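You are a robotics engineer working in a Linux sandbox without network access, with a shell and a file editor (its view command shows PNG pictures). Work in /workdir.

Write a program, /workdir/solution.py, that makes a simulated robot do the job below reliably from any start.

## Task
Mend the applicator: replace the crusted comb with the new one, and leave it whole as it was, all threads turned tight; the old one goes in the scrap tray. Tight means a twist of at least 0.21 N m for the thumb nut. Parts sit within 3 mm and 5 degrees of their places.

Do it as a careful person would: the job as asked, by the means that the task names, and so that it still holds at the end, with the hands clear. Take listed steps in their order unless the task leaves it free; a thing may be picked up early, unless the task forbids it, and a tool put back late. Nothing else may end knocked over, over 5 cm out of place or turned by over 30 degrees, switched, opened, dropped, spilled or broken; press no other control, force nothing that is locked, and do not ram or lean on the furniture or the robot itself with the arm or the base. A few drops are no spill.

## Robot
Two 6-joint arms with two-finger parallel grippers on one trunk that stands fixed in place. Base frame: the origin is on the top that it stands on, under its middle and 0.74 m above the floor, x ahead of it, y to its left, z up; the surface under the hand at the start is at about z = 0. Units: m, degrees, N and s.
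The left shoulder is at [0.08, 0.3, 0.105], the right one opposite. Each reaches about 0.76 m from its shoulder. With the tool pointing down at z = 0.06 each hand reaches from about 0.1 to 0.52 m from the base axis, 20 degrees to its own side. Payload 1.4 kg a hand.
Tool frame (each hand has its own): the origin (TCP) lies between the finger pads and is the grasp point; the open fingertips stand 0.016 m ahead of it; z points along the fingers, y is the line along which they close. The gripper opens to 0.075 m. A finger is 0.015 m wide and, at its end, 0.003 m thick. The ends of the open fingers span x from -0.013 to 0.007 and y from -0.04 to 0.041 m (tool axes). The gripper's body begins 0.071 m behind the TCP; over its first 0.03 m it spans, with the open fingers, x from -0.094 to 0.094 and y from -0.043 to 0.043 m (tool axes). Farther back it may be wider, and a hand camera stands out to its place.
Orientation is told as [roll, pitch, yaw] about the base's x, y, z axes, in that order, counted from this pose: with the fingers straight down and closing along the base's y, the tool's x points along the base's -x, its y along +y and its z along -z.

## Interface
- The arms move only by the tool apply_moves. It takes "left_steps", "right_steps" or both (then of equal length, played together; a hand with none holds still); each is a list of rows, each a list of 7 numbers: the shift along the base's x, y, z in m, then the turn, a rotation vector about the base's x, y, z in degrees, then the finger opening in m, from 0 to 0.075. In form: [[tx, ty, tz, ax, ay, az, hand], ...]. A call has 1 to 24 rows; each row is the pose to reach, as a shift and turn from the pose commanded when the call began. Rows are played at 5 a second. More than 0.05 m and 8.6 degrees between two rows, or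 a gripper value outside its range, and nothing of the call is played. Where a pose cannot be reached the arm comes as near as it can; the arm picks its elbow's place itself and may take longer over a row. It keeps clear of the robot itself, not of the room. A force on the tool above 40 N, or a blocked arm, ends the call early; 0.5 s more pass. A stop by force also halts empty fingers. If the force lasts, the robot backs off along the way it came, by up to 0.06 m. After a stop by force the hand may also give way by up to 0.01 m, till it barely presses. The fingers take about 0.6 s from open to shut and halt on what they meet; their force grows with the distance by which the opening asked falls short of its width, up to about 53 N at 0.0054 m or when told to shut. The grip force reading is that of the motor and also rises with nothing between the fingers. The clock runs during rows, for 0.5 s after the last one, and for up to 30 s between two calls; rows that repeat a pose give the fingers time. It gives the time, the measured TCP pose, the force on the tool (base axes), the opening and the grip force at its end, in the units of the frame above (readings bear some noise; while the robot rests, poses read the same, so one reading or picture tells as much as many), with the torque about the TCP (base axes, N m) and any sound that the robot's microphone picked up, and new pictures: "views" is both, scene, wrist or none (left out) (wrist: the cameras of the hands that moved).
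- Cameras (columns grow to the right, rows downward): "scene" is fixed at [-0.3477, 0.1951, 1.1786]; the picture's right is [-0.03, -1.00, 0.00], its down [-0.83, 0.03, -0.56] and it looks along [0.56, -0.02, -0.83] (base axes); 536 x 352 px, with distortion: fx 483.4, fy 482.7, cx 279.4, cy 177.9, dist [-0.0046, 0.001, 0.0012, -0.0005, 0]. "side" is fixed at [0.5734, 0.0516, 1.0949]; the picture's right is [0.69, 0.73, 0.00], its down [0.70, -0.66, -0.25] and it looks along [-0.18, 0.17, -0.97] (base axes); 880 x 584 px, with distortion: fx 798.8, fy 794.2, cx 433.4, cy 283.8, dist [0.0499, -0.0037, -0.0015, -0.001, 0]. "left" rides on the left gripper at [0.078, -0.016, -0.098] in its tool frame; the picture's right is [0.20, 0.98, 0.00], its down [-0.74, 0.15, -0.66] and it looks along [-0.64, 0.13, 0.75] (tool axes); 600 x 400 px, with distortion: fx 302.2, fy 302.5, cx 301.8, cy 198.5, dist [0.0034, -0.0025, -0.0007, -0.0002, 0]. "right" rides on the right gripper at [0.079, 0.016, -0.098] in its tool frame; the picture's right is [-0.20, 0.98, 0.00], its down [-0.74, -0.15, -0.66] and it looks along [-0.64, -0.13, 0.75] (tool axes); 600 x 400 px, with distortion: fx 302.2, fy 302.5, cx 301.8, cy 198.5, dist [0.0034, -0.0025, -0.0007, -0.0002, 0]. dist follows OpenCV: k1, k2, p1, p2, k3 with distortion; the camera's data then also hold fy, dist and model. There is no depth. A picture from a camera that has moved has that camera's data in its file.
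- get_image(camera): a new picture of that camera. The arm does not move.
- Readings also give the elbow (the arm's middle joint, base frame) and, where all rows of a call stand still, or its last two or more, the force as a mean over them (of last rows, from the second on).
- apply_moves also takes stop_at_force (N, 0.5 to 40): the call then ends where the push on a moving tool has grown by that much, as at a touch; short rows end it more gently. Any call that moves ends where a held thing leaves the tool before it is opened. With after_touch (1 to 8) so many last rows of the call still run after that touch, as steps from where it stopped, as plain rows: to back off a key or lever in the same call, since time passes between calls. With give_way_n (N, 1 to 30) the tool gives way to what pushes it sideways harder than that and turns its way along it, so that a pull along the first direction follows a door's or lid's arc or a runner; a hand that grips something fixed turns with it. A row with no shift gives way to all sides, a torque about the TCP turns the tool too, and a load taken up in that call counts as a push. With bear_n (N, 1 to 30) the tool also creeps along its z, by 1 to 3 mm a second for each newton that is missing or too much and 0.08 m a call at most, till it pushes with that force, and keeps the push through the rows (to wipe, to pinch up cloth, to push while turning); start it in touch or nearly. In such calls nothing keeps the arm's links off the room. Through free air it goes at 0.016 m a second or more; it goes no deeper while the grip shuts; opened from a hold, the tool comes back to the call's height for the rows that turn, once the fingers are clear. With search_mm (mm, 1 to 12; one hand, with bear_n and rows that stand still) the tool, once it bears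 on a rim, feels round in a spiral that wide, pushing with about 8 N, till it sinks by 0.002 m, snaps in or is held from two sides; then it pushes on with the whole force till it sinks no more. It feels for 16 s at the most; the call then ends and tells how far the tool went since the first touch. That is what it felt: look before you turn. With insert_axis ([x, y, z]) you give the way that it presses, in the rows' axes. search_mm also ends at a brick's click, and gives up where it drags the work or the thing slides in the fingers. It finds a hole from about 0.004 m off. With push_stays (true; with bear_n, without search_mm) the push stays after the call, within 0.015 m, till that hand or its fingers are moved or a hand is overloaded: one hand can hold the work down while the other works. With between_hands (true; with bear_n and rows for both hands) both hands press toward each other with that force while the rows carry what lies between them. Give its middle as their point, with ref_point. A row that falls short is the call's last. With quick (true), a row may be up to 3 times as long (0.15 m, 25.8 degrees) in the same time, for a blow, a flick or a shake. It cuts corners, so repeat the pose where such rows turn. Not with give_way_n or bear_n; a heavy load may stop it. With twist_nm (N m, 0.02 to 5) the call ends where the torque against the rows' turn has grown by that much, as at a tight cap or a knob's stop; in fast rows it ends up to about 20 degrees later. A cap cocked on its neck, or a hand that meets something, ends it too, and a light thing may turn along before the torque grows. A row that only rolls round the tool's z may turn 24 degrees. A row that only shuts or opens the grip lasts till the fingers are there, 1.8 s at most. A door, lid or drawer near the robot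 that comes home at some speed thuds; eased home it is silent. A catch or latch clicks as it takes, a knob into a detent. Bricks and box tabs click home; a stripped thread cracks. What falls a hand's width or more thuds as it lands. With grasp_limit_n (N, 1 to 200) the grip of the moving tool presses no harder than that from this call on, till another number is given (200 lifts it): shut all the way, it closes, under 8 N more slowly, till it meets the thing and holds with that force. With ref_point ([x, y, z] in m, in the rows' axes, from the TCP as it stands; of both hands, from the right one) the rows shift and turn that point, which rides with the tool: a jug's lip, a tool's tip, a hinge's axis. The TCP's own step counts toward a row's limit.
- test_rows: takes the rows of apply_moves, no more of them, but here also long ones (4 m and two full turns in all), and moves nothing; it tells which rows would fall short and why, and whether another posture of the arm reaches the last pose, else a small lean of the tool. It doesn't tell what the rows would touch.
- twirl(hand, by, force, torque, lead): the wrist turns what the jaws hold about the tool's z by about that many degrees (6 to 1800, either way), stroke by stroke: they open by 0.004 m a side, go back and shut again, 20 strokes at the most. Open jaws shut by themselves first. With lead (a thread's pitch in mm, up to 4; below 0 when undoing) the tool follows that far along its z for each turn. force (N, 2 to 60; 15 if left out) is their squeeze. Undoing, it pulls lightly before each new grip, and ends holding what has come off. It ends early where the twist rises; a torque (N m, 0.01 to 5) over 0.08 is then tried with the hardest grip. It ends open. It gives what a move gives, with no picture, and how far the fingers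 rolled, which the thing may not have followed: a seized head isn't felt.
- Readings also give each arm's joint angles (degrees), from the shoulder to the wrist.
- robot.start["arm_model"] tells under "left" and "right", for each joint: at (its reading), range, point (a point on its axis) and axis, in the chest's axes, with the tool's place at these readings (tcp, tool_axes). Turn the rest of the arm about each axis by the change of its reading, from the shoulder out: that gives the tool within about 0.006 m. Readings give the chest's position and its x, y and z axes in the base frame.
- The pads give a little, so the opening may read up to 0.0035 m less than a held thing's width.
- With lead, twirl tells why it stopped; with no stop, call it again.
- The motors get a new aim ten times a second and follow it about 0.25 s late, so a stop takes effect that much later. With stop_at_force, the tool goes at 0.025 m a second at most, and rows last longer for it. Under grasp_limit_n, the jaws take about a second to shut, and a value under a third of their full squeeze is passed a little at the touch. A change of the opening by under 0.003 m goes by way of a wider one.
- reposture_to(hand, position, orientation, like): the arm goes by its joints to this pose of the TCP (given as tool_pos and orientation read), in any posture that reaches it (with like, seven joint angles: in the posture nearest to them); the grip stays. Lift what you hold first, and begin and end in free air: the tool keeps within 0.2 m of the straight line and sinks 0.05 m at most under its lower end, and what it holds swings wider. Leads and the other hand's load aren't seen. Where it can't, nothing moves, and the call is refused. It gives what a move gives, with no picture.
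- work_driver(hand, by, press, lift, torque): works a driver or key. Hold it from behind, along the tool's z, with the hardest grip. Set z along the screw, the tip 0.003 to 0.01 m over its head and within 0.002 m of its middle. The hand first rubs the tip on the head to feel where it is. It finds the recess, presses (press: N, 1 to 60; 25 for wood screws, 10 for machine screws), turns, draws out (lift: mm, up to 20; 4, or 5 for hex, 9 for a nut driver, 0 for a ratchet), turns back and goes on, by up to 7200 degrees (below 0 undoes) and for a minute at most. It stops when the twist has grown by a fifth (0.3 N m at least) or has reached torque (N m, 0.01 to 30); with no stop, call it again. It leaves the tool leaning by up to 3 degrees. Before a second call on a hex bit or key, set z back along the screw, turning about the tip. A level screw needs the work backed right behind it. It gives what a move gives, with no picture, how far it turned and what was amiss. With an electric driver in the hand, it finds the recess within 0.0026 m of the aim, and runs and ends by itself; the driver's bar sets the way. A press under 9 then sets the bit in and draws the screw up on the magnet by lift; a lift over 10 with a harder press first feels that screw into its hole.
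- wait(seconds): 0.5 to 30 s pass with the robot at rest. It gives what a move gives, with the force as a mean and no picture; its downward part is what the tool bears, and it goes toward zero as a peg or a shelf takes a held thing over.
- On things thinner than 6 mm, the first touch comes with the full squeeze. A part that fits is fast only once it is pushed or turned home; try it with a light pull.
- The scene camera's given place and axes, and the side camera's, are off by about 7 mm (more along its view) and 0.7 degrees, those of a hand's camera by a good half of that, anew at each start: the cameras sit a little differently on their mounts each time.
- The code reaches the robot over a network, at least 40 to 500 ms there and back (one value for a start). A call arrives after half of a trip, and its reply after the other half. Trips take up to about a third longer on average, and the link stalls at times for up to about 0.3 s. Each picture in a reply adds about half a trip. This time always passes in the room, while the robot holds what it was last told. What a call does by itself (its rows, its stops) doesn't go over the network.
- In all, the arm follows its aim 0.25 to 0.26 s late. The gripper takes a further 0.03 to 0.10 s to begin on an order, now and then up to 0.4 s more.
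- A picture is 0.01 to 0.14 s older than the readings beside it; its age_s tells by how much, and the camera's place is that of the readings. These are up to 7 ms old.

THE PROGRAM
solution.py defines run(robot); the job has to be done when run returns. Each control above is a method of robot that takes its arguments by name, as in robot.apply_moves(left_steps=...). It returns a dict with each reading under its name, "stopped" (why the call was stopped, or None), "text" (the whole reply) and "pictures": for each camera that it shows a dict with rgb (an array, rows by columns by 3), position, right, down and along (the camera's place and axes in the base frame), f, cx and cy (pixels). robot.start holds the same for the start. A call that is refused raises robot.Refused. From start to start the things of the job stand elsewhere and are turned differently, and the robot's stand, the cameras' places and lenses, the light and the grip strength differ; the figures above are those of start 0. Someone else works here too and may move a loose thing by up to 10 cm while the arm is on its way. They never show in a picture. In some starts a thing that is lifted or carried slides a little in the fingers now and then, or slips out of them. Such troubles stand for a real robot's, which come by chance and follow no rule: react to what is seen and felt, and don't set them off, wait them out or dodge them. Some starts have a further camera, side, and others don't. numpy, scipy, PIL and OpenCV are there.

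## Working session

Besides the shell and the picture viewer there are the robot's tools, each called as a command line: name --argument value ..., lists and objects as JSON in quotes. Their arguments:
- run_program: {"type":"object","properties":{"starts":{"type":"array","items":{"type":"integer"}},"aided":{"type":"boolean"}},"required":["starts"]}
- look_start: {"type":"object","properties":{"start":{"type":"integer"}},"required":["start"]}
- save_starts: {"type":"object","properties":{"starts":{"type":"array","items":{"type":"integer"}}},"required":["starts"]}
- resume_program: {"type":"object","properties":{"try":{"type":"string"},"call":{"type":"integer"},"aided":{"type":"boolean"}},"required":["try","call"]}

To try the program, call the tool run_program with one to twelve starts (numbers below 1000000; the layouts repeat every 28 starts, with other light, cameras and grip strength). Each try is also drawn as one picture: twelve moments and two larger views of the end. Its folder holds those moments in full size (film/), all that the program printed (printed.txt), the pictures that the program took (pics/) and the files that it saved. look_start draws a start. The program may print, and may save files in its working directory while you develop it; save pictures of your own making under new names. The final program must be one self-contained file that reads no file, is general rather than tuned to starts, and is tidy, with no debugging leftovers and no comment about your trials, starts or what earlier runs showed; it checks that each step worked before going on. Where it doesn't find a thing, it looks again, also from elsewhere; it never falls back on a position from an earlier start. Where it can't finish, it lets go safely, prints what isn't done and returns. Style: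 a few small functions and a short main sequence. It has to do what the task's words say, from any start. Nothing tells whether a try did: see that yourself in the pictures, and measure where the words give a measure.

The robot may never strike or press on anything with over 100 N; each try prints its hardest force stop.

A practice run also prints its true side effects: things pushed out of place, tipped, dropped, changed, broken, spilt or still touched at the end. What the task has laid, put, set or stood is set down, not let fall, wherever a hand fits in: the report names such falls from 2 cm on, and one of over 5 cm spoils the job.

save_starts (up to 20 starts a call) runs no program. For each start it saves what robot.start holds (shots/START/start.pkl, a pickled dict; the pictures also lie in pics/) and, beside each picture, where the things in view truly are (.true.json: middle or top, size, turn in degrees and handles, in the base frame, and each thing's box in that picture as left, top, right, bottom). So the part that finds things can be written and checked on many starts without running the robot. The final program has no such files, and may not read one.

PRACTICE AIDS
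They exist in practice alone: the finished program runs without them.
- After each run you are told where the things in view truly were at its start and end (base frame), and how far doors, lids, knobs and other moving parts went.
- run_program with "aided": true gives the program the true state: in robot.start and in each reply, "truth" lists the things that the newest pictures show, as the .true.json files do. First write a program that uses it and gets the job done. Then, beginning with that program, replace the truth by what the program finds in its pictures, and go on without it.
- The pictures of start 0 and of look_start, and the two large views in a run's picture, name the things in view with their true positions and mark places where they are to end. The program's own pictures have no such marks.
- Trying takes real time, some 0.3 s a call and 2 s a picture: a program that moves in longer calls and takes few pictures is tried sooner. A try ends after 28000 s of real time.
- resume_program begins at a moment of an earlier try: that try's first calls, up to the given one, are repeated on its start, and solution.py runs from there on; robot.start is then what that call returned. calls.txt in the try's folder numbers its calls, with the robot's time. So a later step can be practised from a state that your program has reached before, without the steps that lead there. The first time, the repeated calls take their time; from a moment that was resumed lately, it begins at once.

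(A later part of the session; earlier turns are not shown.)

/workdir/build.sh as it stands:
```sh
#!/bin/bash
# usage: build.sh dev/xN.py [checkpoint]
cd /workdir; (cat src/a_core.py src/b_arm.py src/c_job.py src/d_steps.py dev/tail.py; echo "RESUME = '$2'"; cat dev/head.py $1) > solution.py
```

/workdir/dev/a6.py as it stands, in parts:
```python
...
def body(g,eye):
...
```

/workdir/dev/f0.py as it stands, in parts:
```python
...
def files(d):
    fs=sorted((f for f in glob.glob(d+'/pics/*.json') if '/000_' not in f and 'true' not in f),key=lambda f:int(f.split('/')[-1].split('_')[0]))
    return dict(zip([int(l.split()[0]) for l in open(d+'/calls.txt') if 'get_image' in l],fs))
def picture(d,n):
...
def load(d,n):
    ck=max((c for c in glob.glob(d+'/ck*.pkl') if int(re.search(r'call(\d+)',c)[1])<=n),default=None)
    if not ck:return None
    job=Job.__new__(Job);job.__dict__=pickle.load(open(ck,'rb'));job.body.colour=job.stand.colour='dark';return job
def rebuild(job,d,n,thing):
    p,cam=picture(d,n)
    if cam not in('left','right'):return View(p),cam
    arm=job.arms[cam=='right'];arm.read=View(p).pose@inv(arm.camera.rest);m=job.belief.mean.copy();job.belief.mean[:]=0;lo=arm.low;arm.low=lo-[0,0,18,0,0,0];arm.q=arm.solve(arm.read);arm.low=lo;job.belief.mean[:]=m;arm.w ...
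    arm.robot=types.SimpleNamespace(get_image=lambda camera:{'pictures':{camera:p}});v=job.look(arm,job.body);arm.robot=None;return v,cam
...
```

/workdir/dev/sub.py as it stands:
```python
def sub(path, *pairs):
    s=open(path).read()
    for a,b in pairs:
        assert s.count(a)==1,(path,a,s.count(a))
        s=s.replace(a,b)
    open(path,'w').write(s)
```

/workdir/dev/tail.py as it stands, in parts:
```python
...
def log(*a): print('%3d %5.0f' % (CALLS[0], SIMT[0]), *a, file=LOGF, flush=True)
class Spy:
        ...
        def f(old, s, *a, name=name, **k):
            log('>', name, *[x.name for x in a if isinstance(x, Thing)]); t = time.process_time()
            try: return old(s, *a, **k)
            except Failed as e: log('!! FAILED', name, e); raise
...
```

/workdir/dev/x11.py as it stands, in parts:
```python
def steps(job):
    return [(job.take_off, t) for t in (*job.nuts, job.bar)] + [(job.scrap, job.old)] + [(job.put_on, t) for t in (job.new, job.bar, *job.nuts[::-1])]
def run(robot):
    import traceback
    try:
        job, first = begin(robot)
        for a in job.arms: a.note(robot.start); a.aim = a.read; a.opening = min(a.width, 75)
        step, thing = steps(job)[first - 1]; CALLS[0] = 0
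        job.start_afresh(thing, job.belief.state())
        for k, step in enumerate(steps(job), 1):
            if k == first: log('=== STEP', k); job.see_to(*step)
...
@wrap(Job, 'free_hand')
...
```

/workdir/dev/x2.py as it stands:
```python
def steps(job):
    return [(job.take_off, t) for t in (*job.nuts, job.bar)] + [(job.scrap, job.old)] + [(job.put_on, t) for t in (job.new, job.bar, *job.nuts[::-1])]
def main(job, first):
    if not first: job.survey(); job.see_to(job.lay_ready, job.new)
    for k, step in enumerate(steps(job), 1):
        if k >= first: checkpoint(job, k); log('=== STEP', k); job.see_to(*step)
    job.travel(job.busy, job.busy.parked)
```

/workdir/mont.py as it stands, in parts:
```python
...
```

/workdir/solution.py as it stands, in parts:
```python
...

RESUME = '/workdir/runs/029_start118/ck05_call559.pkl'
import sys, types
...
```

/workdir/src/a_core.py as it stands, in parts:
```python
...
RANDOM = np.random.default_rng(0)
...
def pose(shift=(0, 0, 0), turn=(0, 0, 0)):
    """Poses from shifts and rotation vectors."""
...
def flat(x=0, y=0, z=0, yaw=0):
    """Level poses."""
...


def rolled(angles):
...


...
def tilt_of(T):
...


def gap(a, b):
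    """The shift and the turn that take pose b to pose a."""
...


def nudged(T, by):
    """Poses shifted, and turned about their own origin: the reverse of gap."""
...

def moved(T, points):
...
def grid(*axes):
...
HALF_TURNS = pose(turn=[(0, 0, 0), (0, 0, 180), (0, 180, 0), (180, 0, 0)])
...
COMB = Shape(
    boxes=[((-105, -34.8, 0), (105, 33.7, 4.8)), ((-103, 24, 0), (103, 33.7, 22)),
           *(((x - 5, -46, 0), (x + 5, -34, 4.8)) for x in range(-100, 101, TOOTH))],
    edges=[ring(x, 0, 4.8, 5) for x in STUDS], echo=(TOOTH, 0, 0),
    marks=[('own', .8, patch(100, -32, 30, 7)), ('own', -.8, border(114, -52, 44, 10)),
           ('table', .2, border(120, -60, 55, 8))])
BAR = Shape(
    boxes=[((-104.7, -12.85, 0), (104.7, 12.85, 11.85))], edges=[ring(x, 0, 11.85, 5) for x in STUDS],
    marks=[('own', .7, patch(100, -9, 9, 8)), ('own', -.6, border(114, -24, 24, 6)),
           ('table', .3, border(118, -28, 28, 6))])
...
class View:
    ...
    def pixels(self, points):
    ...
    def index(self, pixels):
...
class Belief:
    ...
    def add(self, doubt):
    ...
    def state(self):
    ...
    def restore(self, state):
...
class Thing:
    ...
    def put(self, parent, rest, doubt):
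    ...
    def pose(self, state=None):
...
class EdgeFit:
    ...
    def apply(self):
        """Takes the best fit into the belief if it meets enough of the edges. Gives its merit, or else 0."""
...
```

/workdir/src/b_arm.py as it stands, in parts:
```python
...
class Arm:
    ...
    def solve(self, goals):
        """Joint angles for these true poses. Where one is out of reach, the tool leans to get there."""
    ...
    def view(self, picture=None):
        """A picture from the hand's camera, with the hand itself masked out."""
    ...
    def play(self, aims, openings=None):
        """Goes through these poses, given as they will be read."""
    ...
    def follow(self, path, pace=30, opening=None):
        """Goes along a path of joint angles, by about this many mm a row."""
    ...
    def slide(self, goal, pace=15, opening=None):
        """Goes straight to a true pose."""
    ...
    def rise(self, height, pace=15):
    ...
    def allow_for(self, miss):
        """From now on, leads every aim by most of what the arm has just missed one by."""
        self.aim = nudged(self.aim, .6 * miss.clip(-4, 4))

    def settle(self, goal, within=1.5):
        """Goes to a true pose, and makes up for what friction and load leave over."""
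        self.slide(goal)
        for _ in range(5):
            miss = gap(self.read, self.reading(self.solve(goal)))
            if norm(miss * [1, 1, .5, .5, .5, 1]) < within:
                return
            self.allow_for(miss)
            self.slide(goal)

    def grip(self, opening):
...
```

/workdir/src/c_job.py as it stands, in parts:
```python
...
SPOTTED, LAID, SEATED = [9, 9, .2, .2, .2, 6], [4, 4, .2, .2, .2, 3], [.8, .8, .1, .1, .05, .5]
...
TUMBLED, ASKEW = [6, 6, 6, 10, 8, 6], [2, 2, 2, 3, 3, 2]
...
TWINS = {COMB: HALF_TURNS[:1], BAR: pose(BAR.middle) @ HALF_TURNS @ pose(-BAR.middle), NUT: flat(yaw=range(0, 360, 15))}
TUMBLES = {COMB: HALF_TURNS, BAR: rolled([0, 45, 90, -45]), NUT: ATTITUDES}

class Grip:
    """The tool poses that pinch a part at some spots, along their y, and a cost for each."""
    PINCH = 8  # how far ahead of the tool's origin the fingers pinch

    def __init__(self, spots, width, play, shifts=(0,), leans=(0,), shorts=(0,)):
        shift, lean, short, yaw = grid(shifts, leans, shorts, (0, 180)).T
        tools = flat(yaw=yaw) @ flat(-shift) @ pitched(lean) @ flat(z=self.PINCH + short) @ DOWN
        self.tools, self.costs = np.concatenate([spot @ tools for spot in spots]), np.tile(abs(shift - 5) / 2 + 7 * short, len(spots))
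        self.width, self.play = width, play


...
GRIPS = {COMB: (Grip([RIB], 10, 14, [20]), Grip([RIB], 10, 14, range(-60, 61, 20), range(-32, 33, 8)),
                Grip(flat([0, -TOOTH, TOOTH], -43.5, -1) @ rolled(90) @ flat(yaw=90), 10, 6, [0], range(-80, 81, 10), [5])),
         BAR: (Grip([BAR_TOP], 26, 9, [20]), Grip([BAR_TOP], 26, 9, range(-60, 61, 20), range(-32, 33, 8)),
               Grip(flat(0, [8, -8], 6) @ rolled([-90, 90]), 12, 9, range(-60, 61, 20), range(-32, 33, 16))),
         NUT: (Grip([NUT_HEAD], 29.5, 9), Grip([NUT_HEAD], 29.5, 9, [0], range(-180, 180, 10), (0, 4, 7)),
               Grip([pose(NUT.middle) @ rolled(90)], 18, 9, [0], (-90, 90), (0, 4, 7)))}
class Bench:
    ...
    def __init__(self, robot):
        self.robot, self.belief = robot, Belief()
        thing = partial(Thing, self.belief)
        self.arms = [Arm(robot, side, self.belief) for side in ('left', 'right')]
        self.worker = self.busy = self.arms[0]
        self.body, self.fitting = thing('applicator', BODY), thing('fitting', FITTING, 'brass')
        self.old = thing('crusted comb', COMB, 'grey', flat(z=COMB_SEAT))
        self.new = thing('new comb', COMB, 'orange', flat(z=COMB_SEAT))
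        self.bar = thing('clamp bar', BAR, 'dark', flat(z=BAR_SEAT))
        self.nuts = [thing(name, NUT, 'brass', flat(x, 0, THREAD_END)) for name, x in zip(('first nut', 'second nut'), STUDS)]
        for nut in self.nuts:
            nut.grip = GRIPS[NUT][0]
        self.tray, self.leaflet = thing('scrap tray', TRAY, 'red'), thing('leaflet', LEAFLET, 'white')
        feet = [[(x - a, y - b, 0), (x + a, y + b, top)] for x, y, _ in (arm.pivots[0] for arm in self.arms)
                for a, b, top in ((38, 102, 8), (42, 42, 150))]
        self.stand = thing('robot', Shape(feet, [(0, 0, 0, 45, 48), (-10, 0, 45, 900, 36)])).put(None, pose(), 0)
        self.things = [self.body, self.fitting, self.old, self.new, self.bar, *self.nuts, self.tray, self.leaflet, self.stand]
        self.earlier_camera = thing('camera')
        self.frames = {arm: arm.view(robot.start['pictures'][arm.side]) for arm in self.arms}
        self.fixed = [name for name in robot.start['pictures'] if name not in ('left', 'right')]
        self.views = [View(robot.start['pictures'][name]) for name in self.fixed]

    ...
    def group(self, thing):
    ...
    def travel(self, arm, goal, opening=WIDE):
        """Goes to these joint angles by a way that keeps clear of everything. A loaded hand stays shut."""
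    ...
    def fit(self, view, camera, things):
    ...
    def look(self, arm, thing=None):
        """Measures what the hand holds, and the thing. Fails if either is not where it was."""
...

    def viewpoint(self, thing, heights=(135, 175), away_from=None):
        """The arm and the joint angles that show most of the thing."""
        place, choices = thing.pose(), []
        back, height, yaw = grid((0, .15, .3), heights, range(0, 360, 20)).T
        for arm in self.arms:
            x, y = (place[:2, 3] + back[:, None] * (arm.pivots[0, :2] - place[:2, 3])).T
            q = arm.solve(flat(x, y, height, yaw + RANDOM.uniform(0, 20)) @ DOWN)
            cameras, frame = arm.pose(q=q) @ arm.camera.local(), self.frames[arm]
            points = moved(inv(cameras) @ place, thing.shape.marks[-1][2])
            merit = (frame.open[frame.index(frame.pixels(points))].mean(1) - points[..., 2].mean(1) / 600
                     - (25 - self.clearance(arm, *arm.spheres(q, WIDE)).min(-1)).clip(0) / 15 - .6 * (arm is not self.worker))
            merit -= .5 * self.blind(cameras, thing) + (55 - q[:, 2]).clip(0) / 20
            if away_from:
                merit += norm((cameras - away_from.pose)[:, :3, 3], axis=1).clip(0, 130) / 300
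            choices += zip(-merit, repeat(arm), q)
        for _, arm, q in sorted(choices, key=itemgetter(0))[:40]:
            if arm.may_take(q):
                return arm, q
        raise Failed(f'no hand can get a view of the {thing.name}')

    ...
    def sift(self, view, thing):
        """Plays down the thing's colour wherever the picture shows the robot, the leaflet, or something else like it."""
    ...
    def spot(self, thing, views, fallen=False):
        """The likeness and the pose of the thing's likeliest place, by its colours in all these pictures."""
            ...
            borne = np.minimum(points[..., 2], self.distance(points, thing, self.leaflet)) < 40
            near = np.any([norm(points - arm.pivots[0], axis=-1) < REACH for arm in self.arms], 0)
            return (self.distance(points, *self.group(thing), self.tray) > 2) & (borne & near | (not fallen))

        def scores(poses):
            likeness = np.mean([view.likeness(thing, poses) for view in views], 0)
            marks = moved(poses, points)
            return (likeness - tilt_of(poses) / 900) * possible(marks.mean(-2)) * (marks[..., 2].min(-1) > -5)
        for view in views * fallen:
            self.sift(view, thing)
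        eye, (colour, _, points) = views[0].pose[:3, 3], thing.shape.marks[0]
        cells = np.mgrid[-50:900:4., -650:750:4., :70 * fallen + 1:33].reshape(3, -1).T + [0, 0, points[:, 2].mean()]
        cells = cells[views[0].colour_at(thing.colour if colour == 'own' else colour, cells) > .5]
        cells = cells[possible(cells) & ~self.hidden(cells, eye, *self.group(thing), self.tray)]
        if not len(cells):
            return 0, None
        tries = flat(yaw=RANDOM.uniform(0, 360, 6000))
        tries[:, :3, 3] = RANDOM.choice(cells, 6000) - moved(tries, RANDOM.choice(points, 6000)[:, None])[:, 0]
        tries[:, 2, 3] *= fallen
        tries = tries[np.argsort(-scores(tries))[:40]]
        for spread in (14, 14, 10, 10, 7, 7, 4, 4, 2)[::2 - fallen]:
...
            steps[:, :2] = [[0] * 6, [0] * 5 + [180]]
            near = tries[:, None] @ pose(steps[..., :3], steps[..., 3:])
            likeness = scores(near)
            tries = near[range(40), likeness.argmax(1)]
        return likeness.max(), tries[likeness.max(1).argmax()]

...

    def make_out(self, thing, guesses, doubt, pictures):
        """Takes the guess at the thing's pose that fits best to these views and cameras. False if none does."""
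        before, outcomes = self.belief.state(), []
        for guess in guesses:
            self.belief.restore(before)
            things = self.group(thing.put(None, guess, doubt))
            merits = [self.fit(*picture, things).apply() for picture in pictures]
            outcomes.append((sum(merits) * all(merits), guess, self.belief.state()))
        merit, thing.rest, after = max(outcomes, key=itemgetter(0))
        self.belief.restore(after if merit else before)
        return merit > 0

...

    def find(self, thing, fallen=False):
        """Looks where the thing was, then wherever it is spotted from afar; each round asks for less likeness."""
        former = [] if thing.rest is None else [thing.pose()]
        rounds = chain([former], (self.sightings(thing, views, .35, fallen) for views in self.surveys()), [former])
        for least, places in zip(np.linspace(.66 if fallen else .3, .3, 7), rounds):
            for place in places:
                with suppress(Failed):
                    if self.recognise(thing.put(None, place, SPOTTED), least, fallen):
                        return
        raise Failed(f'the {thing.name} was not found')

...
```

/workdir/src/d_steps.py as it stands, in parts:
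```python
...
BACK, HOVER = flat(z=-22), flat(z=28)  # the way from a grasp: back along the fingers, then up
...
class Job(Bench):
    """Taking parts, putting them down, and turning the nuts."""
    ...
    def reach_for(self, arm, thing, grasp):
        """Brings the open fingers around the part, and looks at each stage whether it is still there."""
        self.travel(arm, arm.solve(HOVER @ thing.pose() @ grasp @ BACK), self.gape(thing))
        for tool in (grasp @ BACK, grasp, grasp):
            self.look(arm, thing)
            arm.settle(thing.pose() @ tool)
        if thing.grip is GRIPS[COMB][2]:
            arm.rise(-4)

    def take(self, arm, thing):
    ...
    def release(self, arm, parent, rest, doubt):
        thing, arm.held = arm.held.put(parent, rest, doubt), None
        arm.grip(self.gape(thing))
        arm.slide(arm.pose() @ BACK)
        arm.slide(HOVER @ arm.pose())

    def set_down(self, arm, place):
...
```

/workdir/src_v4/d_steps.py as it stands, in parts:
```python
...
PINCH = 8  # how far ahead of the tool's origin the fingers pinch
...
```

```bash
cd /workdir && cat dev/f0.py dev/f1.py | cut -c1-220; cat runs/030_start118/pics/$(ls runs/030_start118/pics | grep left.json | tail -1); ls runs/030_start118/pics | tail -4; tail -3 runs/030_start118/calls.txt
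```

```text
# offline replay of the views used for finding: yields (job, thing, view, truths)
import sys,glob,os,re,json
os.makedirs('/workdir/tmp/x',exist_ok=True);src=open('/workdir/solution.py').read();os.chdir('/workdir/tmp/x');exec(src)
import functools
@functools.cache
def files(d):
    fs=sorted((f for f in glob.glob(d+'/pics/*.json') if '/000_' not in f and 'true' not in f),key=lambda f:int(f.split('/')[-1].split('_')[0]))
    return dict(zip([int(l.split()[0]) for l in open(d+'/calls.txt') if 'get_image' in l],fs))
def picture(d,n):
    f=files(d)[n];p=json.load(open(f));p['rgb']=cv2.imread(f[:-4]+'png')[...,::-1].copy();return p,f[:-5].split('_')[-1]
def load(d,n):
    ck=max((c for c in glob.glob(d+'/ck*.pkl') if int(re.search(r'call(\d+)',c)[1])<=n),default=None)
    if not ck:return None
    job=Job.__new__(Job);job.__dict__=pickle.load(open(ck,'rb'));job.body.colour=job.stand.colour='dark';return job
def rebuild(job,d,n,thing):
    p,cam=picture(d,n)
    if cam not in('left','right'):return View(p),cam
    arm=job.arms[cam=='right'];arm.read=View(p).pose@inv(arm.camera.rest);m=job.belief.mean.copy();job.belief.mean[:]=0;lo=arm.low;arm.low=lo-[0,0,18,0,0,0];arm.q=arm.solve(arm.read);arm.low=lo;job.belief.mean[:]=m;arm.w
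    arm.robot=types.SimpleNamespace(get_image=lambda camera:{'pictures':{camera:p}});v=job.look(arm,job.body);arm.robot=None;return v,cam
def cases(pat,each=6):
  for d in sorted(glob.glob('/workdir/runs/'+pat)):
    L=open(d+'/log.txt').read().split('\n');pend=[];seen={}
    for l in L:
        if ' SPOT ' in l:pend.append(int(l.split()[0]))
        if 'FIND_AGAIN' in l:
            name,m,_,tilt,dd,tr=eval(l[l.index('FIND_AGAIN')+11:],{'array':np.array,'np':np});key=(name,str(tr));calls=[]
            for n in sorted(set(pend)):
                while '_s' in files(d)[n][-12:]:calls.append(n);n-=1
                calls.append(n)
            for n in calls:
                if not tr or seen.get(key,0)>=each or n<12:continue
                job=load(d,n)
                if job is None:continue
                thing=[t for t in job.things if t.name==name][0]
                ts=[(1000*np.array(c),t) for c,t in tr];ts=[u for u in ts if not any(o is not thing and o.shape is thing.shape and norm(o.middle()-u[0])<25 for o in job.things)]
                if not ts:continue
                seen[key]=seen.get(key,0)+1;thing.put(None,flat(-500,0,0),TUMBLED)
                view,cam=rebuild(job,d,n,thing);yield d.split('/')[-1],n,job,thing,view,cam,ts[0]
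            pend=[]
exec(open('/workdir/dev/f0.py').read())
out=[]
for d,n,job,thing,view,cam,tr in cases(sys.argv[1],int(sys.argv[2])):
    job.views=[];job.frames={}
    for a in job.arms:a.reply=a.last=None
    out.append(pickle.dumps((d,n,job.__dict__,thing,view,cam,tr)))
pickle.dump(out,open('/workdir/tmp/'+sys.argv[3],'wb'));print(len(out))
{"position": [0.1547, 0.0024, 0.2636], "right": [0.1927, 0.9779, -0.0812], "down": [0.6753, -0.072, 0.734], "along": [0.712, -0.1963, -0.6742], "f": 302.2, "cx": 301.8, "cy": 198.5, "fy": 302.5, "dist": [0.0034, -0.0025, -0.0007, -0.0002, 0], "model": "radial", "age_s": 0.047}795_left.json
795_left.png
801_right.json
801_right.png
742 1204.8 s apply_moves
743 1208.6 s apply_moves
744 1208.8 s get_image
```

```bash
cd /workdir && cat > dev/h1.py <<'E'
exec(open('/workdir/dev/f0.py').read().replace("job.body.colour=job.stand.colour='dark';",""))
C=[('029_start108',178,238,'crusted comb',(476,242,40),170),('029_start112',200,218,'new comb',(474,43,4),166),('029_start118',175,529,'crusted comb',(428,160,32),35),
('029_start118',582,700,'new comb',(338,-27,4),166),('029_start117',415,1200,'clamp bar',(327,162,73),90),('029_start120',65,150,'first nut',(447,218,14),90),('029_start113',155,180,'crusted comb',(454,45,11),0),
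('030_start118',95,158,'new comb',(321,-140,40),90),('029_start113',250,262,'clamp bar',(347,370,6),0),('029_start115',130,141,'clamp bar',(324,290,6),0),('029_start115',180,190,'new comb',(97,6,26),6),('029_start115',235,253,'clamp bar',(248,140,6),0),
('029_start118',130,140,'clamp bar',(283,477,26),7),('025_start104',114,185,'second nut',(281,178,86),78),('029_start117',207,261,'second nut',(247,-3,9),180),('029_start114',31,42,'new comb',(177,6,11),0),('029_start114',150,168,'second nut',(606,-261,12),0)]
for d in sorted(glob.glob('/workdir/runs/021*')):
    last=0;seen=set()
    for l in open(d+'/log.txt'):
        if '> find_again' in l:last=int(l.split()[0])
        if 'FIND_AGAIN' in l:
            name,m,_,tilt,dd,tr=eval(l[l.index('FIND_AGAIN')+11:],{'array':np.array,'np':np})
            if tr and 'nut' not in name:
                c,t=min(tr,key=lambda u:norm(1000*np.array(u[0])-m))
                if norm(1000*np.array(c)-m)<30 and str(c) not in seen:seen.add(str(c));C.append((d.split('/')[-1],last,int(l.split()[0]),name,tuple(1000*np.array(c)),t))
out=[]
for d,a,b,name,c,tilt in C:
    D='/workdir/runs/'+d;off=580*(d[:3]=='030');k=0
    ns=[int(l.split()[0]) for l in open(D+'/log.txt') if f"SPOT ('{name}', 2" in l and a<=int(l.split()[0])<=b]
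    if off:
        fs=sorted((f for f in glob.glob(D+'/pics/*.json') if '/000_' not in f and 'true' not in f),key=lambda f:int(f.split('/')[-1].split('_')[0]));cs=[int(l.split()[0]) for l in open(D+'/calls.txt') if 'get_image' in l]
        files(D).clear();files(D).update(sorted(zip(cs[::-1],fs[::-1])))
    for n in ns:
        job=load(D.replace('030','029'),max(n+off,44 if d=='029_start114' else 0))
        if job is None or k>=6:continue
        thing=[t for t in job.things if t.name==name][0];thing.put(None,flat(*c),TUMBLED)
        m=max(x for x in files(D) if x<n+off)
        (v0,_),(v1,cam)=rebuild(job,D,m,thing),rebuild(job,D,n+off,thing)
        if max(norm(v.pose[:2,3]-c[:2]) for v in(v0,v1))>230:continue
        k+=1;job.views=[];job.frames={}
        for x in job.arms:x.reply=x.last=None
        out.append(pickle.dumps((d,n,job.__dict__,thing,[v0,v1],cam,np.array(c),tilt)))
    print(d[-9:],name[:5],tilt,k,end='; ')
pickle.dump(out,open('/workdir/tmp/pairs.pkl','wb'));print(len(out))
E
./build.sh dev/x2.py; time python dev/h1.py
```

```text
_start108 crust 170 5; _start112 new c 166 1; _start118 crust 35 6; _start118 new c 166 6; _start117 clamp 90 6; _start120 first 90 3; _start113 crust 0 2; _start118 new c 90 4; _start113 clamp 0 1; _start115 clamp 0 1; _start115 new c 6 1; _start115 clamp 0 1; _start118 clamp 7 1; _start104 secon 78 4; _start117 secon 180 3; _start114 new c 0 1; _start114 secon 0 1; 1_start10 clamp 0 1; 1_start10 crust 8 1; 1_start12 clamp 14 1; 1_start12 crust 166 1; 1_start12 crust 179 1; 1_start12 crust 166 4; 1_start12 crust 166 5; 1_start12 crust 166 3; 1_start12 crust 166 2; 1_start12 crust 166 1; 1_start24 new c 0 0; 1_start24 clamp 0 1; 1_start24 crust 10 1; 21_start3 crust 19 1; 21_start3 clamp 0 1; 21_start4 clamp 0 1; 21_start4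 clamp 0 1; 21_start8 clamp 90 1; 21_start8 crust 152 1; 21_start8 crust 152 2; 21_start9 clamp 19 1; 21_start9 crust 179 1; 21_start9 crust 179 2; 21_start9 crust 179 2; 21_start9 crust 179 1; 21_start9 crust 179 1; 21_start9 crust 176 2; 21_start9 crust 163 2; 89
real	2m0.525s
user	3m22.997s
sys	0m4.581s
```

```bash
cd /workdir && python - <<'E'
exec(open('dev/sub.py').read())
s=open('src/c_job.py').read()
a=s.index("    def make_out(self"); b=s.index("    def find(self")
s=s[:a]+'''    def make_out(self, thing, place, views, fallen):
        """Fits the thing's edges to the views, for each way up that it may lie at this place. False if none fits."""
        cameras = [self.earlier_camera.put(None, views[0].pose, [2, 2, 2, .7, .7, .7]), self.busy.camera][-len(views):]
        before, outcomes, middle = self.belief.state(), [], thing.shape.marks[0][2].mean(0)
        for guess in place @ pose(middle) @ (TUMBLES[thing.shape] if fallen else HALF_TURNS[:2]) @ pose(-middle):
            self.belief.restore(before)
            things = self.group(thing.put(None, guess, TUMBLED if fallen else SPOTTED))
            merits = [self.fit(view, camera, things).apply() for view, camera in zip(views, cameras)]
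            outcomes.append((sum(merits) * all(merits), guess, self.belief.state()))
        merit, thing.rest, after = max(outcomes, key=itemgetter(0))
        self.belief.restore(after if merit else before)
        return merit > 0

    def recognise(self, thing, least, fallen):
        """Looks for the thing from above its supposed place; if it may have fallen, from two sides."""
        arm, q = self.viewpoint(thing)
        self.travel(arm, q)
        views = [arm.view()]
        likeness, place = self.spot(thing, views, fallen)
        if fallen and likeness > least - .1:
            views = []
            for _ in range(2):
                arm, q = self.viewpoint(thing.put(None, place, TUMBLED), (75, 105, 135, 175), *views)
                self.travel(arm, q)
                views.append(self.look(arm, self.body))
            likeness, place = self.spot(thing, views, fallen)
        return likeness > least and self.make_out(thing, place, views, fallen)

'''+s[b:]
open('src/c_job.py','w').write(s)
E
cat > dev/h2.py <<'E'
import os;os.environ['OMP_NUM_THREADS']=os.environ['OPENBLAS_NUM_THREADS']='1'
exec(open('/workdir/dev/f0.py').read());cv2.setNumThreads(1)
D=pickle.load(open('/workdir/tmp/pairs.pkl','rb'))
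def one(i):
    d,n,jd,thing,views,cam,c,tilt=pickle.loads(D[i]);job=Job.__new__(Job);job.__dict__=jd;job.busy=job.arms[cam=='right'];t0=time.process_time()
    if not re.search(sys.argv[1],f'{i}/{d}/{thing.name}/{tilt}'):return
    l,T=job.spot(thing,views,True);t1=time.process_time()
    ok=T is not None and job.make_out(thing,T,views,True);P=thing.pose();e=norm(thing.middle()-c);t=tilt_of(P)
    if thing.shape is BAR:t=min(t,180-t)
    good=ok and e<22 and abs(t-tilt)<14
    if not good and T is not None:
        ims=[]
        for v in views:
            im=v.picture['rgb'][...,::-1].copy()
            for X,col in((T,(255,0,255)),(P,(0,255,255))):
                for w in v.pixels(moved(inv(v.pose)@X,thing.shape.points[::2])):cv2.circle(im,tuple(w.clip(-999,999).astype(int).tolist()),1,col,-1)
            ims.append(im)
        cv2.imwrite(f'/workdir/tmp/bad{i}.jpg',np.hstack(ims))
    return f'{d[-3:]} {thing.name[:3]} {tilt}',f'{l*100:.0f}'+('' if good else f'[#{i} {"" if ok else "none"} e{e:.0f} t{t:.0f}]'),good,t1-t0,time.process_time()-t1
import multiprocessing,itertools
R=[r for r in multiprocessing.Pool(2).map(one,range(len(D)),1) if r]
for k,g in itertools.groupby(R,key=lambda r:r[0]):print(k+':',*[r[1] for r in g],end='; ')
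print('\n',sum(r[2] for r in R),'of',len(R),'times',np.mean([r[3:] for r in R],0))
E
./build.sh dev/x2.py; time python dev/h2.py .
```

```text
108 cru 170: 44 57 60 56[#3  e60 t175] 69; 112 new 166: 82; 118 cru 35: 64 66 47 44 63 62; 118 new 166: 91 91 90 86 87 87; 117 cla 90: 46[#18  e27 t90] 38[#19  e80 t71] 67 47 41 71; 120 fir 90: 90 79 92; 113 cru 0: 65 81; 118 new 90: 63[#29 none e27 t0] 75[#30  e37 t154] 61[#31 none e13 t9] 75[#32  e13 t19]; 113 cla 0: 97; 115 cla 0: 98; 115 new 6: 92; 115 cla 0: 97; 118 cla 7: 77; 104 sec 78: 86 87[#39  e2 t63] 86 86; 117 sec 180: 99 100 100; 114 new 0: 83; 114 sec 0: 95; t10 cla 0: 98; t10 cru 8: 69; t12 cla 14: 76; t12 cru 166: 88; t12 cru 179: 81; t12 cru 166: 85 88 86 88 85 45[#57 none e10 t5] 87 89 59 75 53 93 90 77 82; t24 cla 0: 98; t24 cru 10: 53; rt3 cru 19: 54; rt3 cla 0: 92; rt4 cla 0: 97 97; rt8 cla 90: 69; rt8 cru 152: 68 76[#75 none e27 t18] 77[#76  e22 t17]; rt9 cla 19: 69; rt9 cru 179: 80 80 78 72 78 77 84; rt9 cru 176: 76 83; rt9 cru 163: 82 76; 
 78 of 89 times [0.7 6.6]
real	5m33.582s
user	10m42.247s
sys	0m10.518s
```

```bash
cd /workdir && python - <<'E'
exec(open('dev/sub.py').read())
sub('src/c_job.py',
("""        tries = flat(yaw=RANDOM.uniform(0, 360, 6000))
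        tries[:, :3, 3] = RANDOM.choice(cells, 6000) - moved(tries, RANDOM.choice(points, 6000)[:, None])[:, 0]
        tries[:, 2, 3] *= fallen
        tries = tries[np.argsort(-scores(tries))[:40]]
        for spread in (14, 14, 10, 10, 7, 7, 4, 4, 2)[::2 - fallen]:
            steps = RANDOM.normal(0, spread, (40, 40, 6)) * [1, 1, fallen, fallen, .4 * fallen, .6]
            steps[:, :2] = [[0] * 6, [0] * 5 + [180]]
            near = tries[:, None] @ pose(steps[..., :3], steps[..., 3:])
            likeness = scores(near)
            tries = near[range(40), likeness.argmax(1)]
""","""        tries = flat(yaw=RANDOM.uniform(0, 360, (6000, 1))) @ rolled([0, 45, 90] if fallen else [0])
        tries[..., :3, 3] = RANDOM.choice(cells, (6000, 1)) - moved(tries, RANDOM.choice(points, (6000, 1, 1)))[:, :, 0]
        tries[..., 2, 3] *= fallen
        tries = np.concatenate([some[np.argsort(-scores(some))[:40]] for some in tries.swapaxes(0, 1)])
        for spread in (14, 14, 10, 10, 7, 7, 4, 4, 2)[::2 - fallen]:
            steps = RANDOM.normal(0, spread, (len(tries), 40, 6)) * [1, 1, fallen, fallen, .4 * fallen, .6]
            steps[:, :2] = [[0] * 6, [0] * 5 + [180]]
            near = tries[:, None] @ pose(steps[..., :3], steps[..., 3:])
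            likeness = scores(near)
            tries = near[range(len(near)), likeness.argmax(1)]
"""),
("tilt_of(poses) / 900","(1 - abs(poses[..., 2, 2])) / 12"),
("TUMBLES = {COMB: HALF_TURNS,","TUMBLES = {COMB: np.concatenate(rolled([0, -30, 30])[:, None] @ HALF_TURNS),"))
E
./build.sh dev/x2.py; time python dev/h2.py '^(0|1|3|7|8|9|18|19|21|22|29|30|31|32|57|58|60|62|75|76|27|28)/'
```

```text
108 cru 170: 45 58 56[#3  e46 t53]; 118 cru 35: 68 50 45; 117 cla 90: 52[#18  e27 t90] 40[#19 none e80 t38] 49 49[#22  e30 t90]; 113 cru 0: 66 84; 118 new 90: 62[#29 none e25 t7] 79 68 79; t12 cru 166: 44[#57  e26 t163] 89 60 55; rt8 cru 152: 78[#75  e24 t138] 79[#76  e39 t136]; 
 14 of 22 times [1.5 9.3]
real	2m6.454s
user	3m55.523s
sys	0m4.100s
```

```bash
cd /workdir && python mont.py tmp/m.png 2 800 tmp/bad{3,18,19,22,29,57,75,76}.jpg
```

```text
(no output)
```

View /workdir/tmp/m.png

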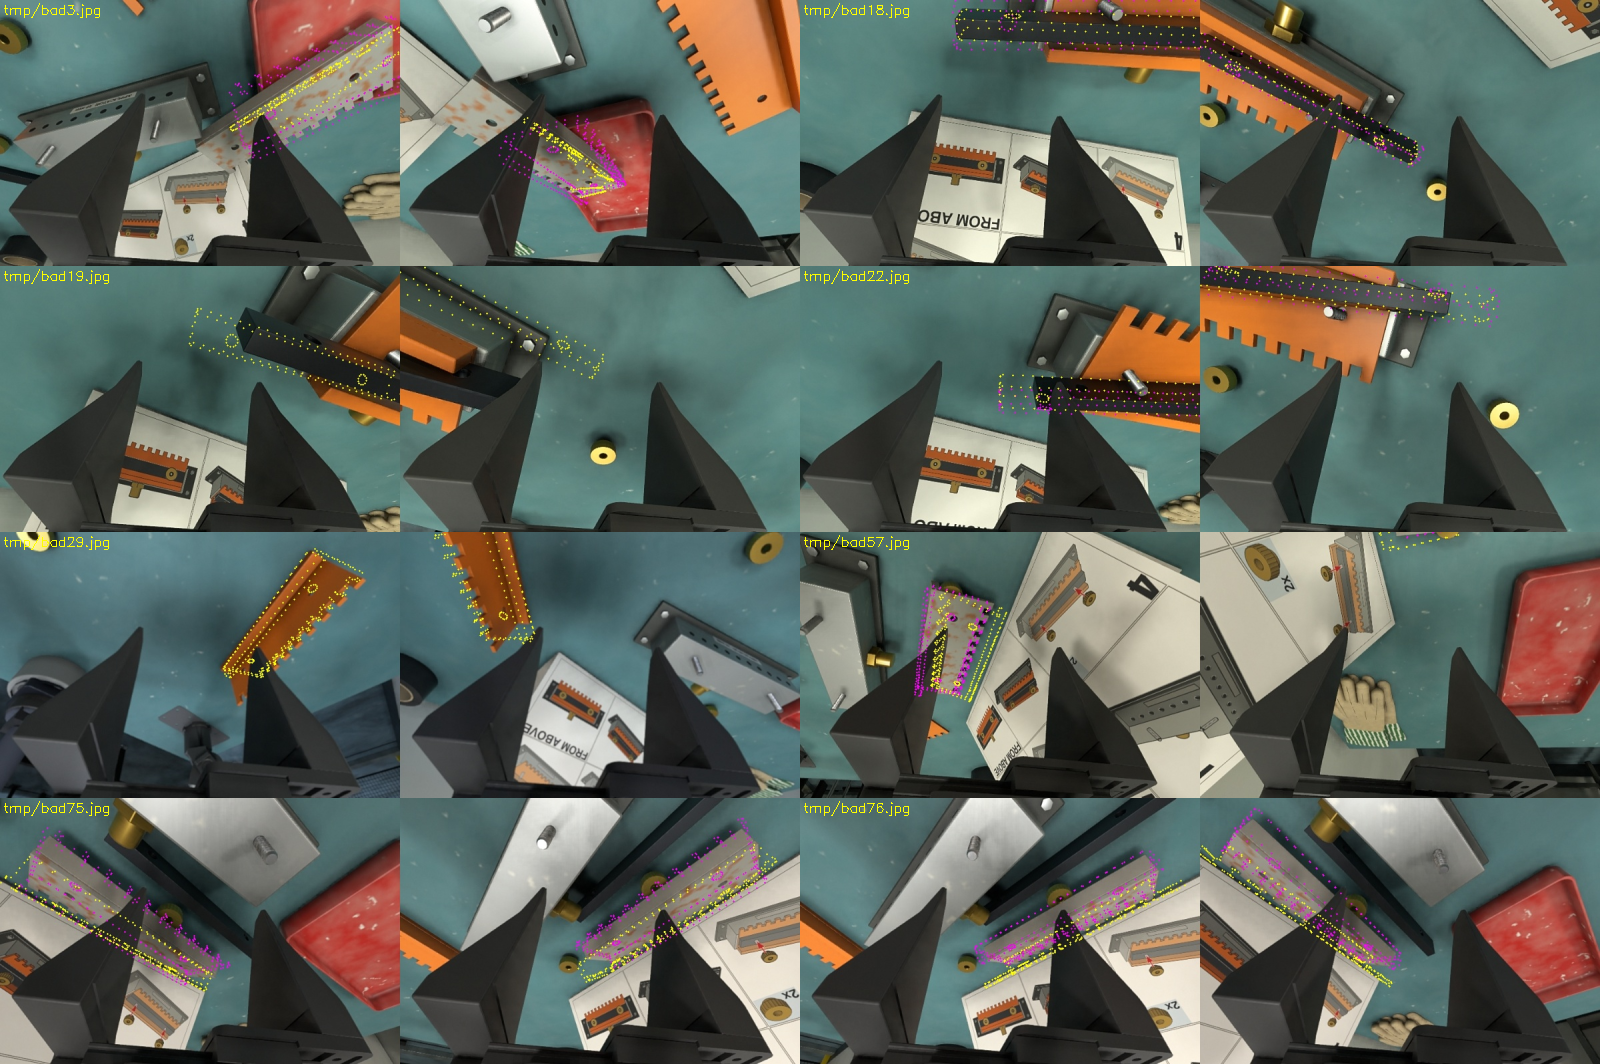

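```bash
cd /workdir && python - <<'E'
exec(open('dev/sub.py').read())
s=open('src/c_job.py').read()
a=s.index("    def make_out(self"); b=s.index("    def find(self")
s=s[:a]+'''    def make_out(self, thing, views, fallen):
        """Fits the thing's edges to the views, for each way round that it may lie. False if none fits."""
        cameras = [self.earlier_camera.put(None, views[0].pose, [2, 2, 2, .7, .7, .7]), self.busy.camera][-len(views):]
        before, outcomes, middle = self.belief.state(), [], thing.shape.marks[0][2].mean(0)
        for guess in thing.rest @ pose(middle) @ (TUMBLES[thing.shape] if fallen else HALF_TURNS[:2]) @ pose(-middle):
            self.belief.restore(before)
            things = self.group(thing.put(None, guess, TUMBLED if fallen else SPOTTED))
            merits = [self.fit(view, camera, things).apply() for view, camera in zip(views, cameras)]
            likeness = max(.1, sum(view.likeness(thing, thing.pose()) for view in views)) if fallen else 1
            outcomes.append((sum(merits) * all(merits) * likeness, guess, self.belief.state()))
        merit, thing.rest, after = max(outcomes, key=itemgetter(0))
        self.belief.restore(after if merit else before)
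        return merit > 0

    def recognise(self, thing, least, fallen):
        """Looks for the thing from above its supposed place; if it may have fallen, from two more sides."""
        views = []
        for _ in range(3 if fallen else 1):
            arm, q = self.viewpoint(thing, *views[-1:])
            self.travel(arm, q)
            views = [*views[-1:], self.look(arm, self.body if fallen else None)]
            likeness, place = self.spot(thing, views, fallen)
            if likeness < least - .15:
                return False
            thing.put(None, place, SPOTTED)
        return likeness > least and self.make_out(thing, views, fallen)

'''+s[b:]
open('src/c_job.py','w').write(s)
sub('src/c_job.py',
("""        for view in views * fallen:
            self.sift(view, thing)
""","""        if fallen:
            self.sift(views[-1], thing)
"""),
('''    def viewpoint(self, thing, heights=(135, 175), away_from=None):
        """The arm and the joint angles that show most of the thing."""
''','''    def viewpoint(self, thing, away_from=None):
        """The arm and the joint angles that show most of the thing. A further view may come closer."""
'''),
("grid((0, .15, .3), heights, range(0, 360, 20)).T","grid((0, .15, .3), (75, 105, 135, 175) if away_from else (135, 175), range(0, 360, 20)).T"),
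("flat(x, y, height, yaw + RANDOM","flat(x, y, place[2, 3] + height, yaw + RANDOM"),
("shorts=(0,)):","shorts=(0,), dip=0):"),
("self.width, self.play = width, play","self.width, self.play, self.dip = width, play, dip"),
("range(-80, 81, 10), [5])","range(-80, 81, 10), [5], dip=4)"),
('''and a cost for each."""
    PINCH''','''and a cost for each.

    The open fingers leave some play. With a dip they line up that much too high, then go that much too low.
    """
    PINCH'''))
sub('src/d_steps.py',
("""            arm.settle(thing.pose() @ tool)
        if thing.grip is GRIPS[COMB][2]:
            arm.rise(-4)
""","""            arm.settle(flat(z=thing.grip.dip) @ thing.pose() @ tool)
        if thing.grip.dip:
            arm.play([flat(z=-2 * thing.grip.dip) @ arm.aim])
"""),
("""        arm.slide(arm.pose() @ BACK)
        arm.slide(HOVER @ arm.pose())
""","""        arm.follow([arm.q, *arm.solve(np.array([pose(), HOVER]) @ arm.pose() @ BACK)], 12)
"""))
sub('src/b_arm.py',
("""        self.aim = nudged(self.aim, .6 * miss.clip(-4, 4))
""","""        lead = .6 * miss.clip(-4, 4)
        self.aim = nudged(self.aim, lead)
        return lead
"""),
('''        """Goes to a true pose, and makes up for what friction and load leave over."""
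        self.slide(goal)
        for _ in range(5):
''','''        """Goes to a true pose, and makes up for what friction and load leave over, unless something is in the way."""
        self.slide(goal)
        start, lead = self.read, 0
        for _ in range(5):
'''),
("""            self.allow_for(miss)
            self.slide(goal)
""","""            lead += self.allow_for(miss)
            self.slide(goal)
        if norm(lead) > 4 + 2 * norm(gap(self.read, start)):
            self.aim = nudged(self.aim, -lead)
"""))
E
sed -i 's/    l,T=job.spot(thing,views,True);t1/    job.sift(views[0],thing);l,T=job.spot(thing,views,True);t1/; s/job.make_out(thing,T,views,True)/job.make_out(thing.put(None,T,SPOTTED),views,True)/' dev/h2.py;  grep "^ 89 .* r slide" runs/030_start118/log.txt | cut -c200-500; ./build.sh dev/x2.py; python dev/h2.py '^(3|57|75|76|9|8)/'; awk '$1>=24 && $1<=42' runs/030_start118/log.txt | grep " r " | sed 's/  */ /g' | cut -d' ' -f2,6- | cut -c1-110
```

```text
s far as the arm can': 'row 2 (row 2: joint 4 at its end (1 is at the shoulder); short by 0.006 m and 1.0 degrees)'}
108 cru 170: 55[#3  e39 t172]; 118 cru 35: 53 46; t12 cru 166: 45[#57  e29 t15]; rt8 cru 152: 77[#75  e42 t145] 79[#76  e23 t17]; 
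 2 of 6 times [1.3 9.9]
24 3 at [353.7 -83.3 41.3] err [-3.7 2.2 2.7 -0.4 0. 0. ] F [-0.8, 1.0, 1.7] Mz -0.03 w 15.7 0.1 j [ 42.5 62.6
25 1 at [355.8 -85.6 39.2] err [-1.6 -0. 0.7 -0.5 0.1 -0. ] F [-0.9, -0.6, 0.7] Mz -0.01 w 15.7 0.0 j [ 42.5 6
26 1 at [357.9 -85.9 39.2] err [ 0.4 -0.2 0.6 0.4 -0.1 0.1] F [3.8, 2.1, 0.6] Mz 0.03 w 15.7 0.0 j [ 41.9 61.7
28 2 at [360.3 -74.7 22.8] err [ 2.6 -0.6 2.3 0.7 -0.2 0.6] F [-2.6, -1.7, 4.8] Mz 0.05 w 15.4 0.0 j [ 38.2 61
29 1 at [360.4 -74.1 23.4] err [ 2.7 -0.1 2.8 0.6 -0.3 -0. ] F [4.5, 0.1, 2.6] Mz 0.09 w 16.1 0.0 j [ 37.8 62.
30 1 at [360.4 -73.7 23.4] err [ 2.8 0.3 2.8 0.3 -0.5 -0.1] F [5.1, 0.0, 2.9] Mz 0.05 w 16.1 0.0 j [ 37.7 62.5
31 1 at [360.3 -72.8 23.3] err [ 2.7 1.2 2.6 0.5 -0.5 -0.1] F [0.7, -0.9, 2.6] Mz 0.06 w 16.1 0.1 j [ 37.3 62.
32 1 at [360.1 -73. 23.1] err [ 2.5 0.9 2.4 0.4 -0.7 -0.2] F [-3.2, -2.5, 3.7] Mz 0.13 w 15.5 0.1 j [ 37.1 62.
33 1 at [360.1 -72.7 23.4] err [ 2.5 1.2 2.7 0.3 -0.8 -0.1] F [2.1, -1.5, 3.6] Mz 0.04 w 15.5 0.0 j [ 37.1 62.
35 1 at [360.3 -70.6 24.2] err [ 3.3 0.5 3.4 0.5 -0.9 -0.5] F [1.2, -0.1, 3.8] Mz 0.04 w 15.5 0.1 j [ 36.9 62.
36 1 at [360.3 -70.6 24.1] err [ 3.3 0.5 3.3 0.4 -0.9 -0.3] F [0.0, -2.3, 5.4] Mz 0.03 w 15.6 0.0 j [ 37.1 62.
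37 1 at [360.1 -70.6 24. ] err [ 3.1 0.5 3.3 0.3 -0.9 -0.1] F [0.9, -2.5, 6.8] Mz 0.04 w 15.7 0.1 j [ 37.2 62.
38 1 at [360. -70.5 23.8] err [ 3. 0.6 3.1 0.3 -0.9 -0.2] F [0.7, -1.0, 8.5] Mz -0.04 w 15.7 0.1 j [ 37.1 62.9
39 1 at [360. -70.4 24.1] err [ 3. 0.7 3.4 0.3 -0.9 -0.1] F [3.5, -1.0, 7.9] Mz 0.02 w 15.7 0.1 j [ 37.2 62.8 
40 1 at [359.8 -70.3 23.9] err [ 2.8 0.8 3.2 0.3 -0.7 0.1] F [1.0, -2.8, 9.1] Mz 0.02 w 15.7 0.0 j [ 37.6 62.7
41 1 at [360. -70.1 23.9] err [ 0.2 0.2 4. -0.1 -0. -0. ] F [-1.0, -3.8, 9.3] Mz 0.02 w 16.0 0.1 j [ 37.6 62.8
42 1 at [357.1 -68.9 22.5] err [-2.7 1.3 2.7 0.1 0.7 0.3] F [0.4, -2.3, 9.4] Mz -0.03 w 0.0 38.3 j [ 38. 62.3 
```

```bash
cd /workdir && python - <<'E'
exec(open('dev/sub.py').read())
sub('src/c_job.py',("10, 6, [0], range(-80, 81, 10), [5], dip=4)","10, 7, [0], range(-80, 81, 10), [5], dip=7)"),
("With a dip they line up that much too high, then go that much too low.","With a dip they line up that much higher, then sink till they touch."))
sub('src/d_steps.py',("arm.play([flat(z=-2 * thing.grip.dip) @ arm.aim])","arm.slide(flat(z=-4) @ thing.pose() @ grasp, 4)"))
E
./build.sh dev/x11.py $(ls $PWD/runs/029_start118/ck05*)
```

```text
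(no output)
```

resume_program --try "029_start118" --call 580

```text
start 118: the program ran to its end; ended at 1279 s after 178 calls; force stops 0; side effects: none; picture: runs/031_start118/film.png
truly, at the start (base frame, m): new comb middle [0.186, -0.055, 0.011], turned 131.0 degrees; clamp bar middle [0.32, 0.2, 0.066], turned -90.0 degrees; thumb nut middle [0.32, 0.27, 0.081], turned -90.0 degrees; thumb nut middle [0.32, 0.13, 0.081], turned -90.0 degrees; crusted comb middle [0.314, 0.2, 0.066], turned -90.0 degrees; comb scrap top [0.305, 0.52, 0.004], turned -90.0 degrees; applicator leaflet middle [0.602, 0.14, 0.133], turned -108.0 degrees; scrap tray middle [0.305, 0.52, 0.015], turned -90.0 degrees; duct tape middle [0.67, -0.3, 0.024], turned -90.0 degrees
truly, at the end (base frame, m): new comb middle [0.314, 0.201, 0.066], turned -90.0 degrees; clamp bar middle [0.132, 0.549, 0.006], turned -73.0 degrees; thumb nut middle [0.436, 0.289, 0.009], turned 9.0 degrees; thumb nut middle [0.192, 0.116, 0.009], turned 8.0 degrees; crusted comb middle [0.312, 0.524, 0.015], turned 90.0 degrees; comb scrap top [0.305, 0.52, 0.004], turned -90.0 degrees; scrap tray middle [0.305, 0.52, 0.015], turned -90.0 degrees
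```

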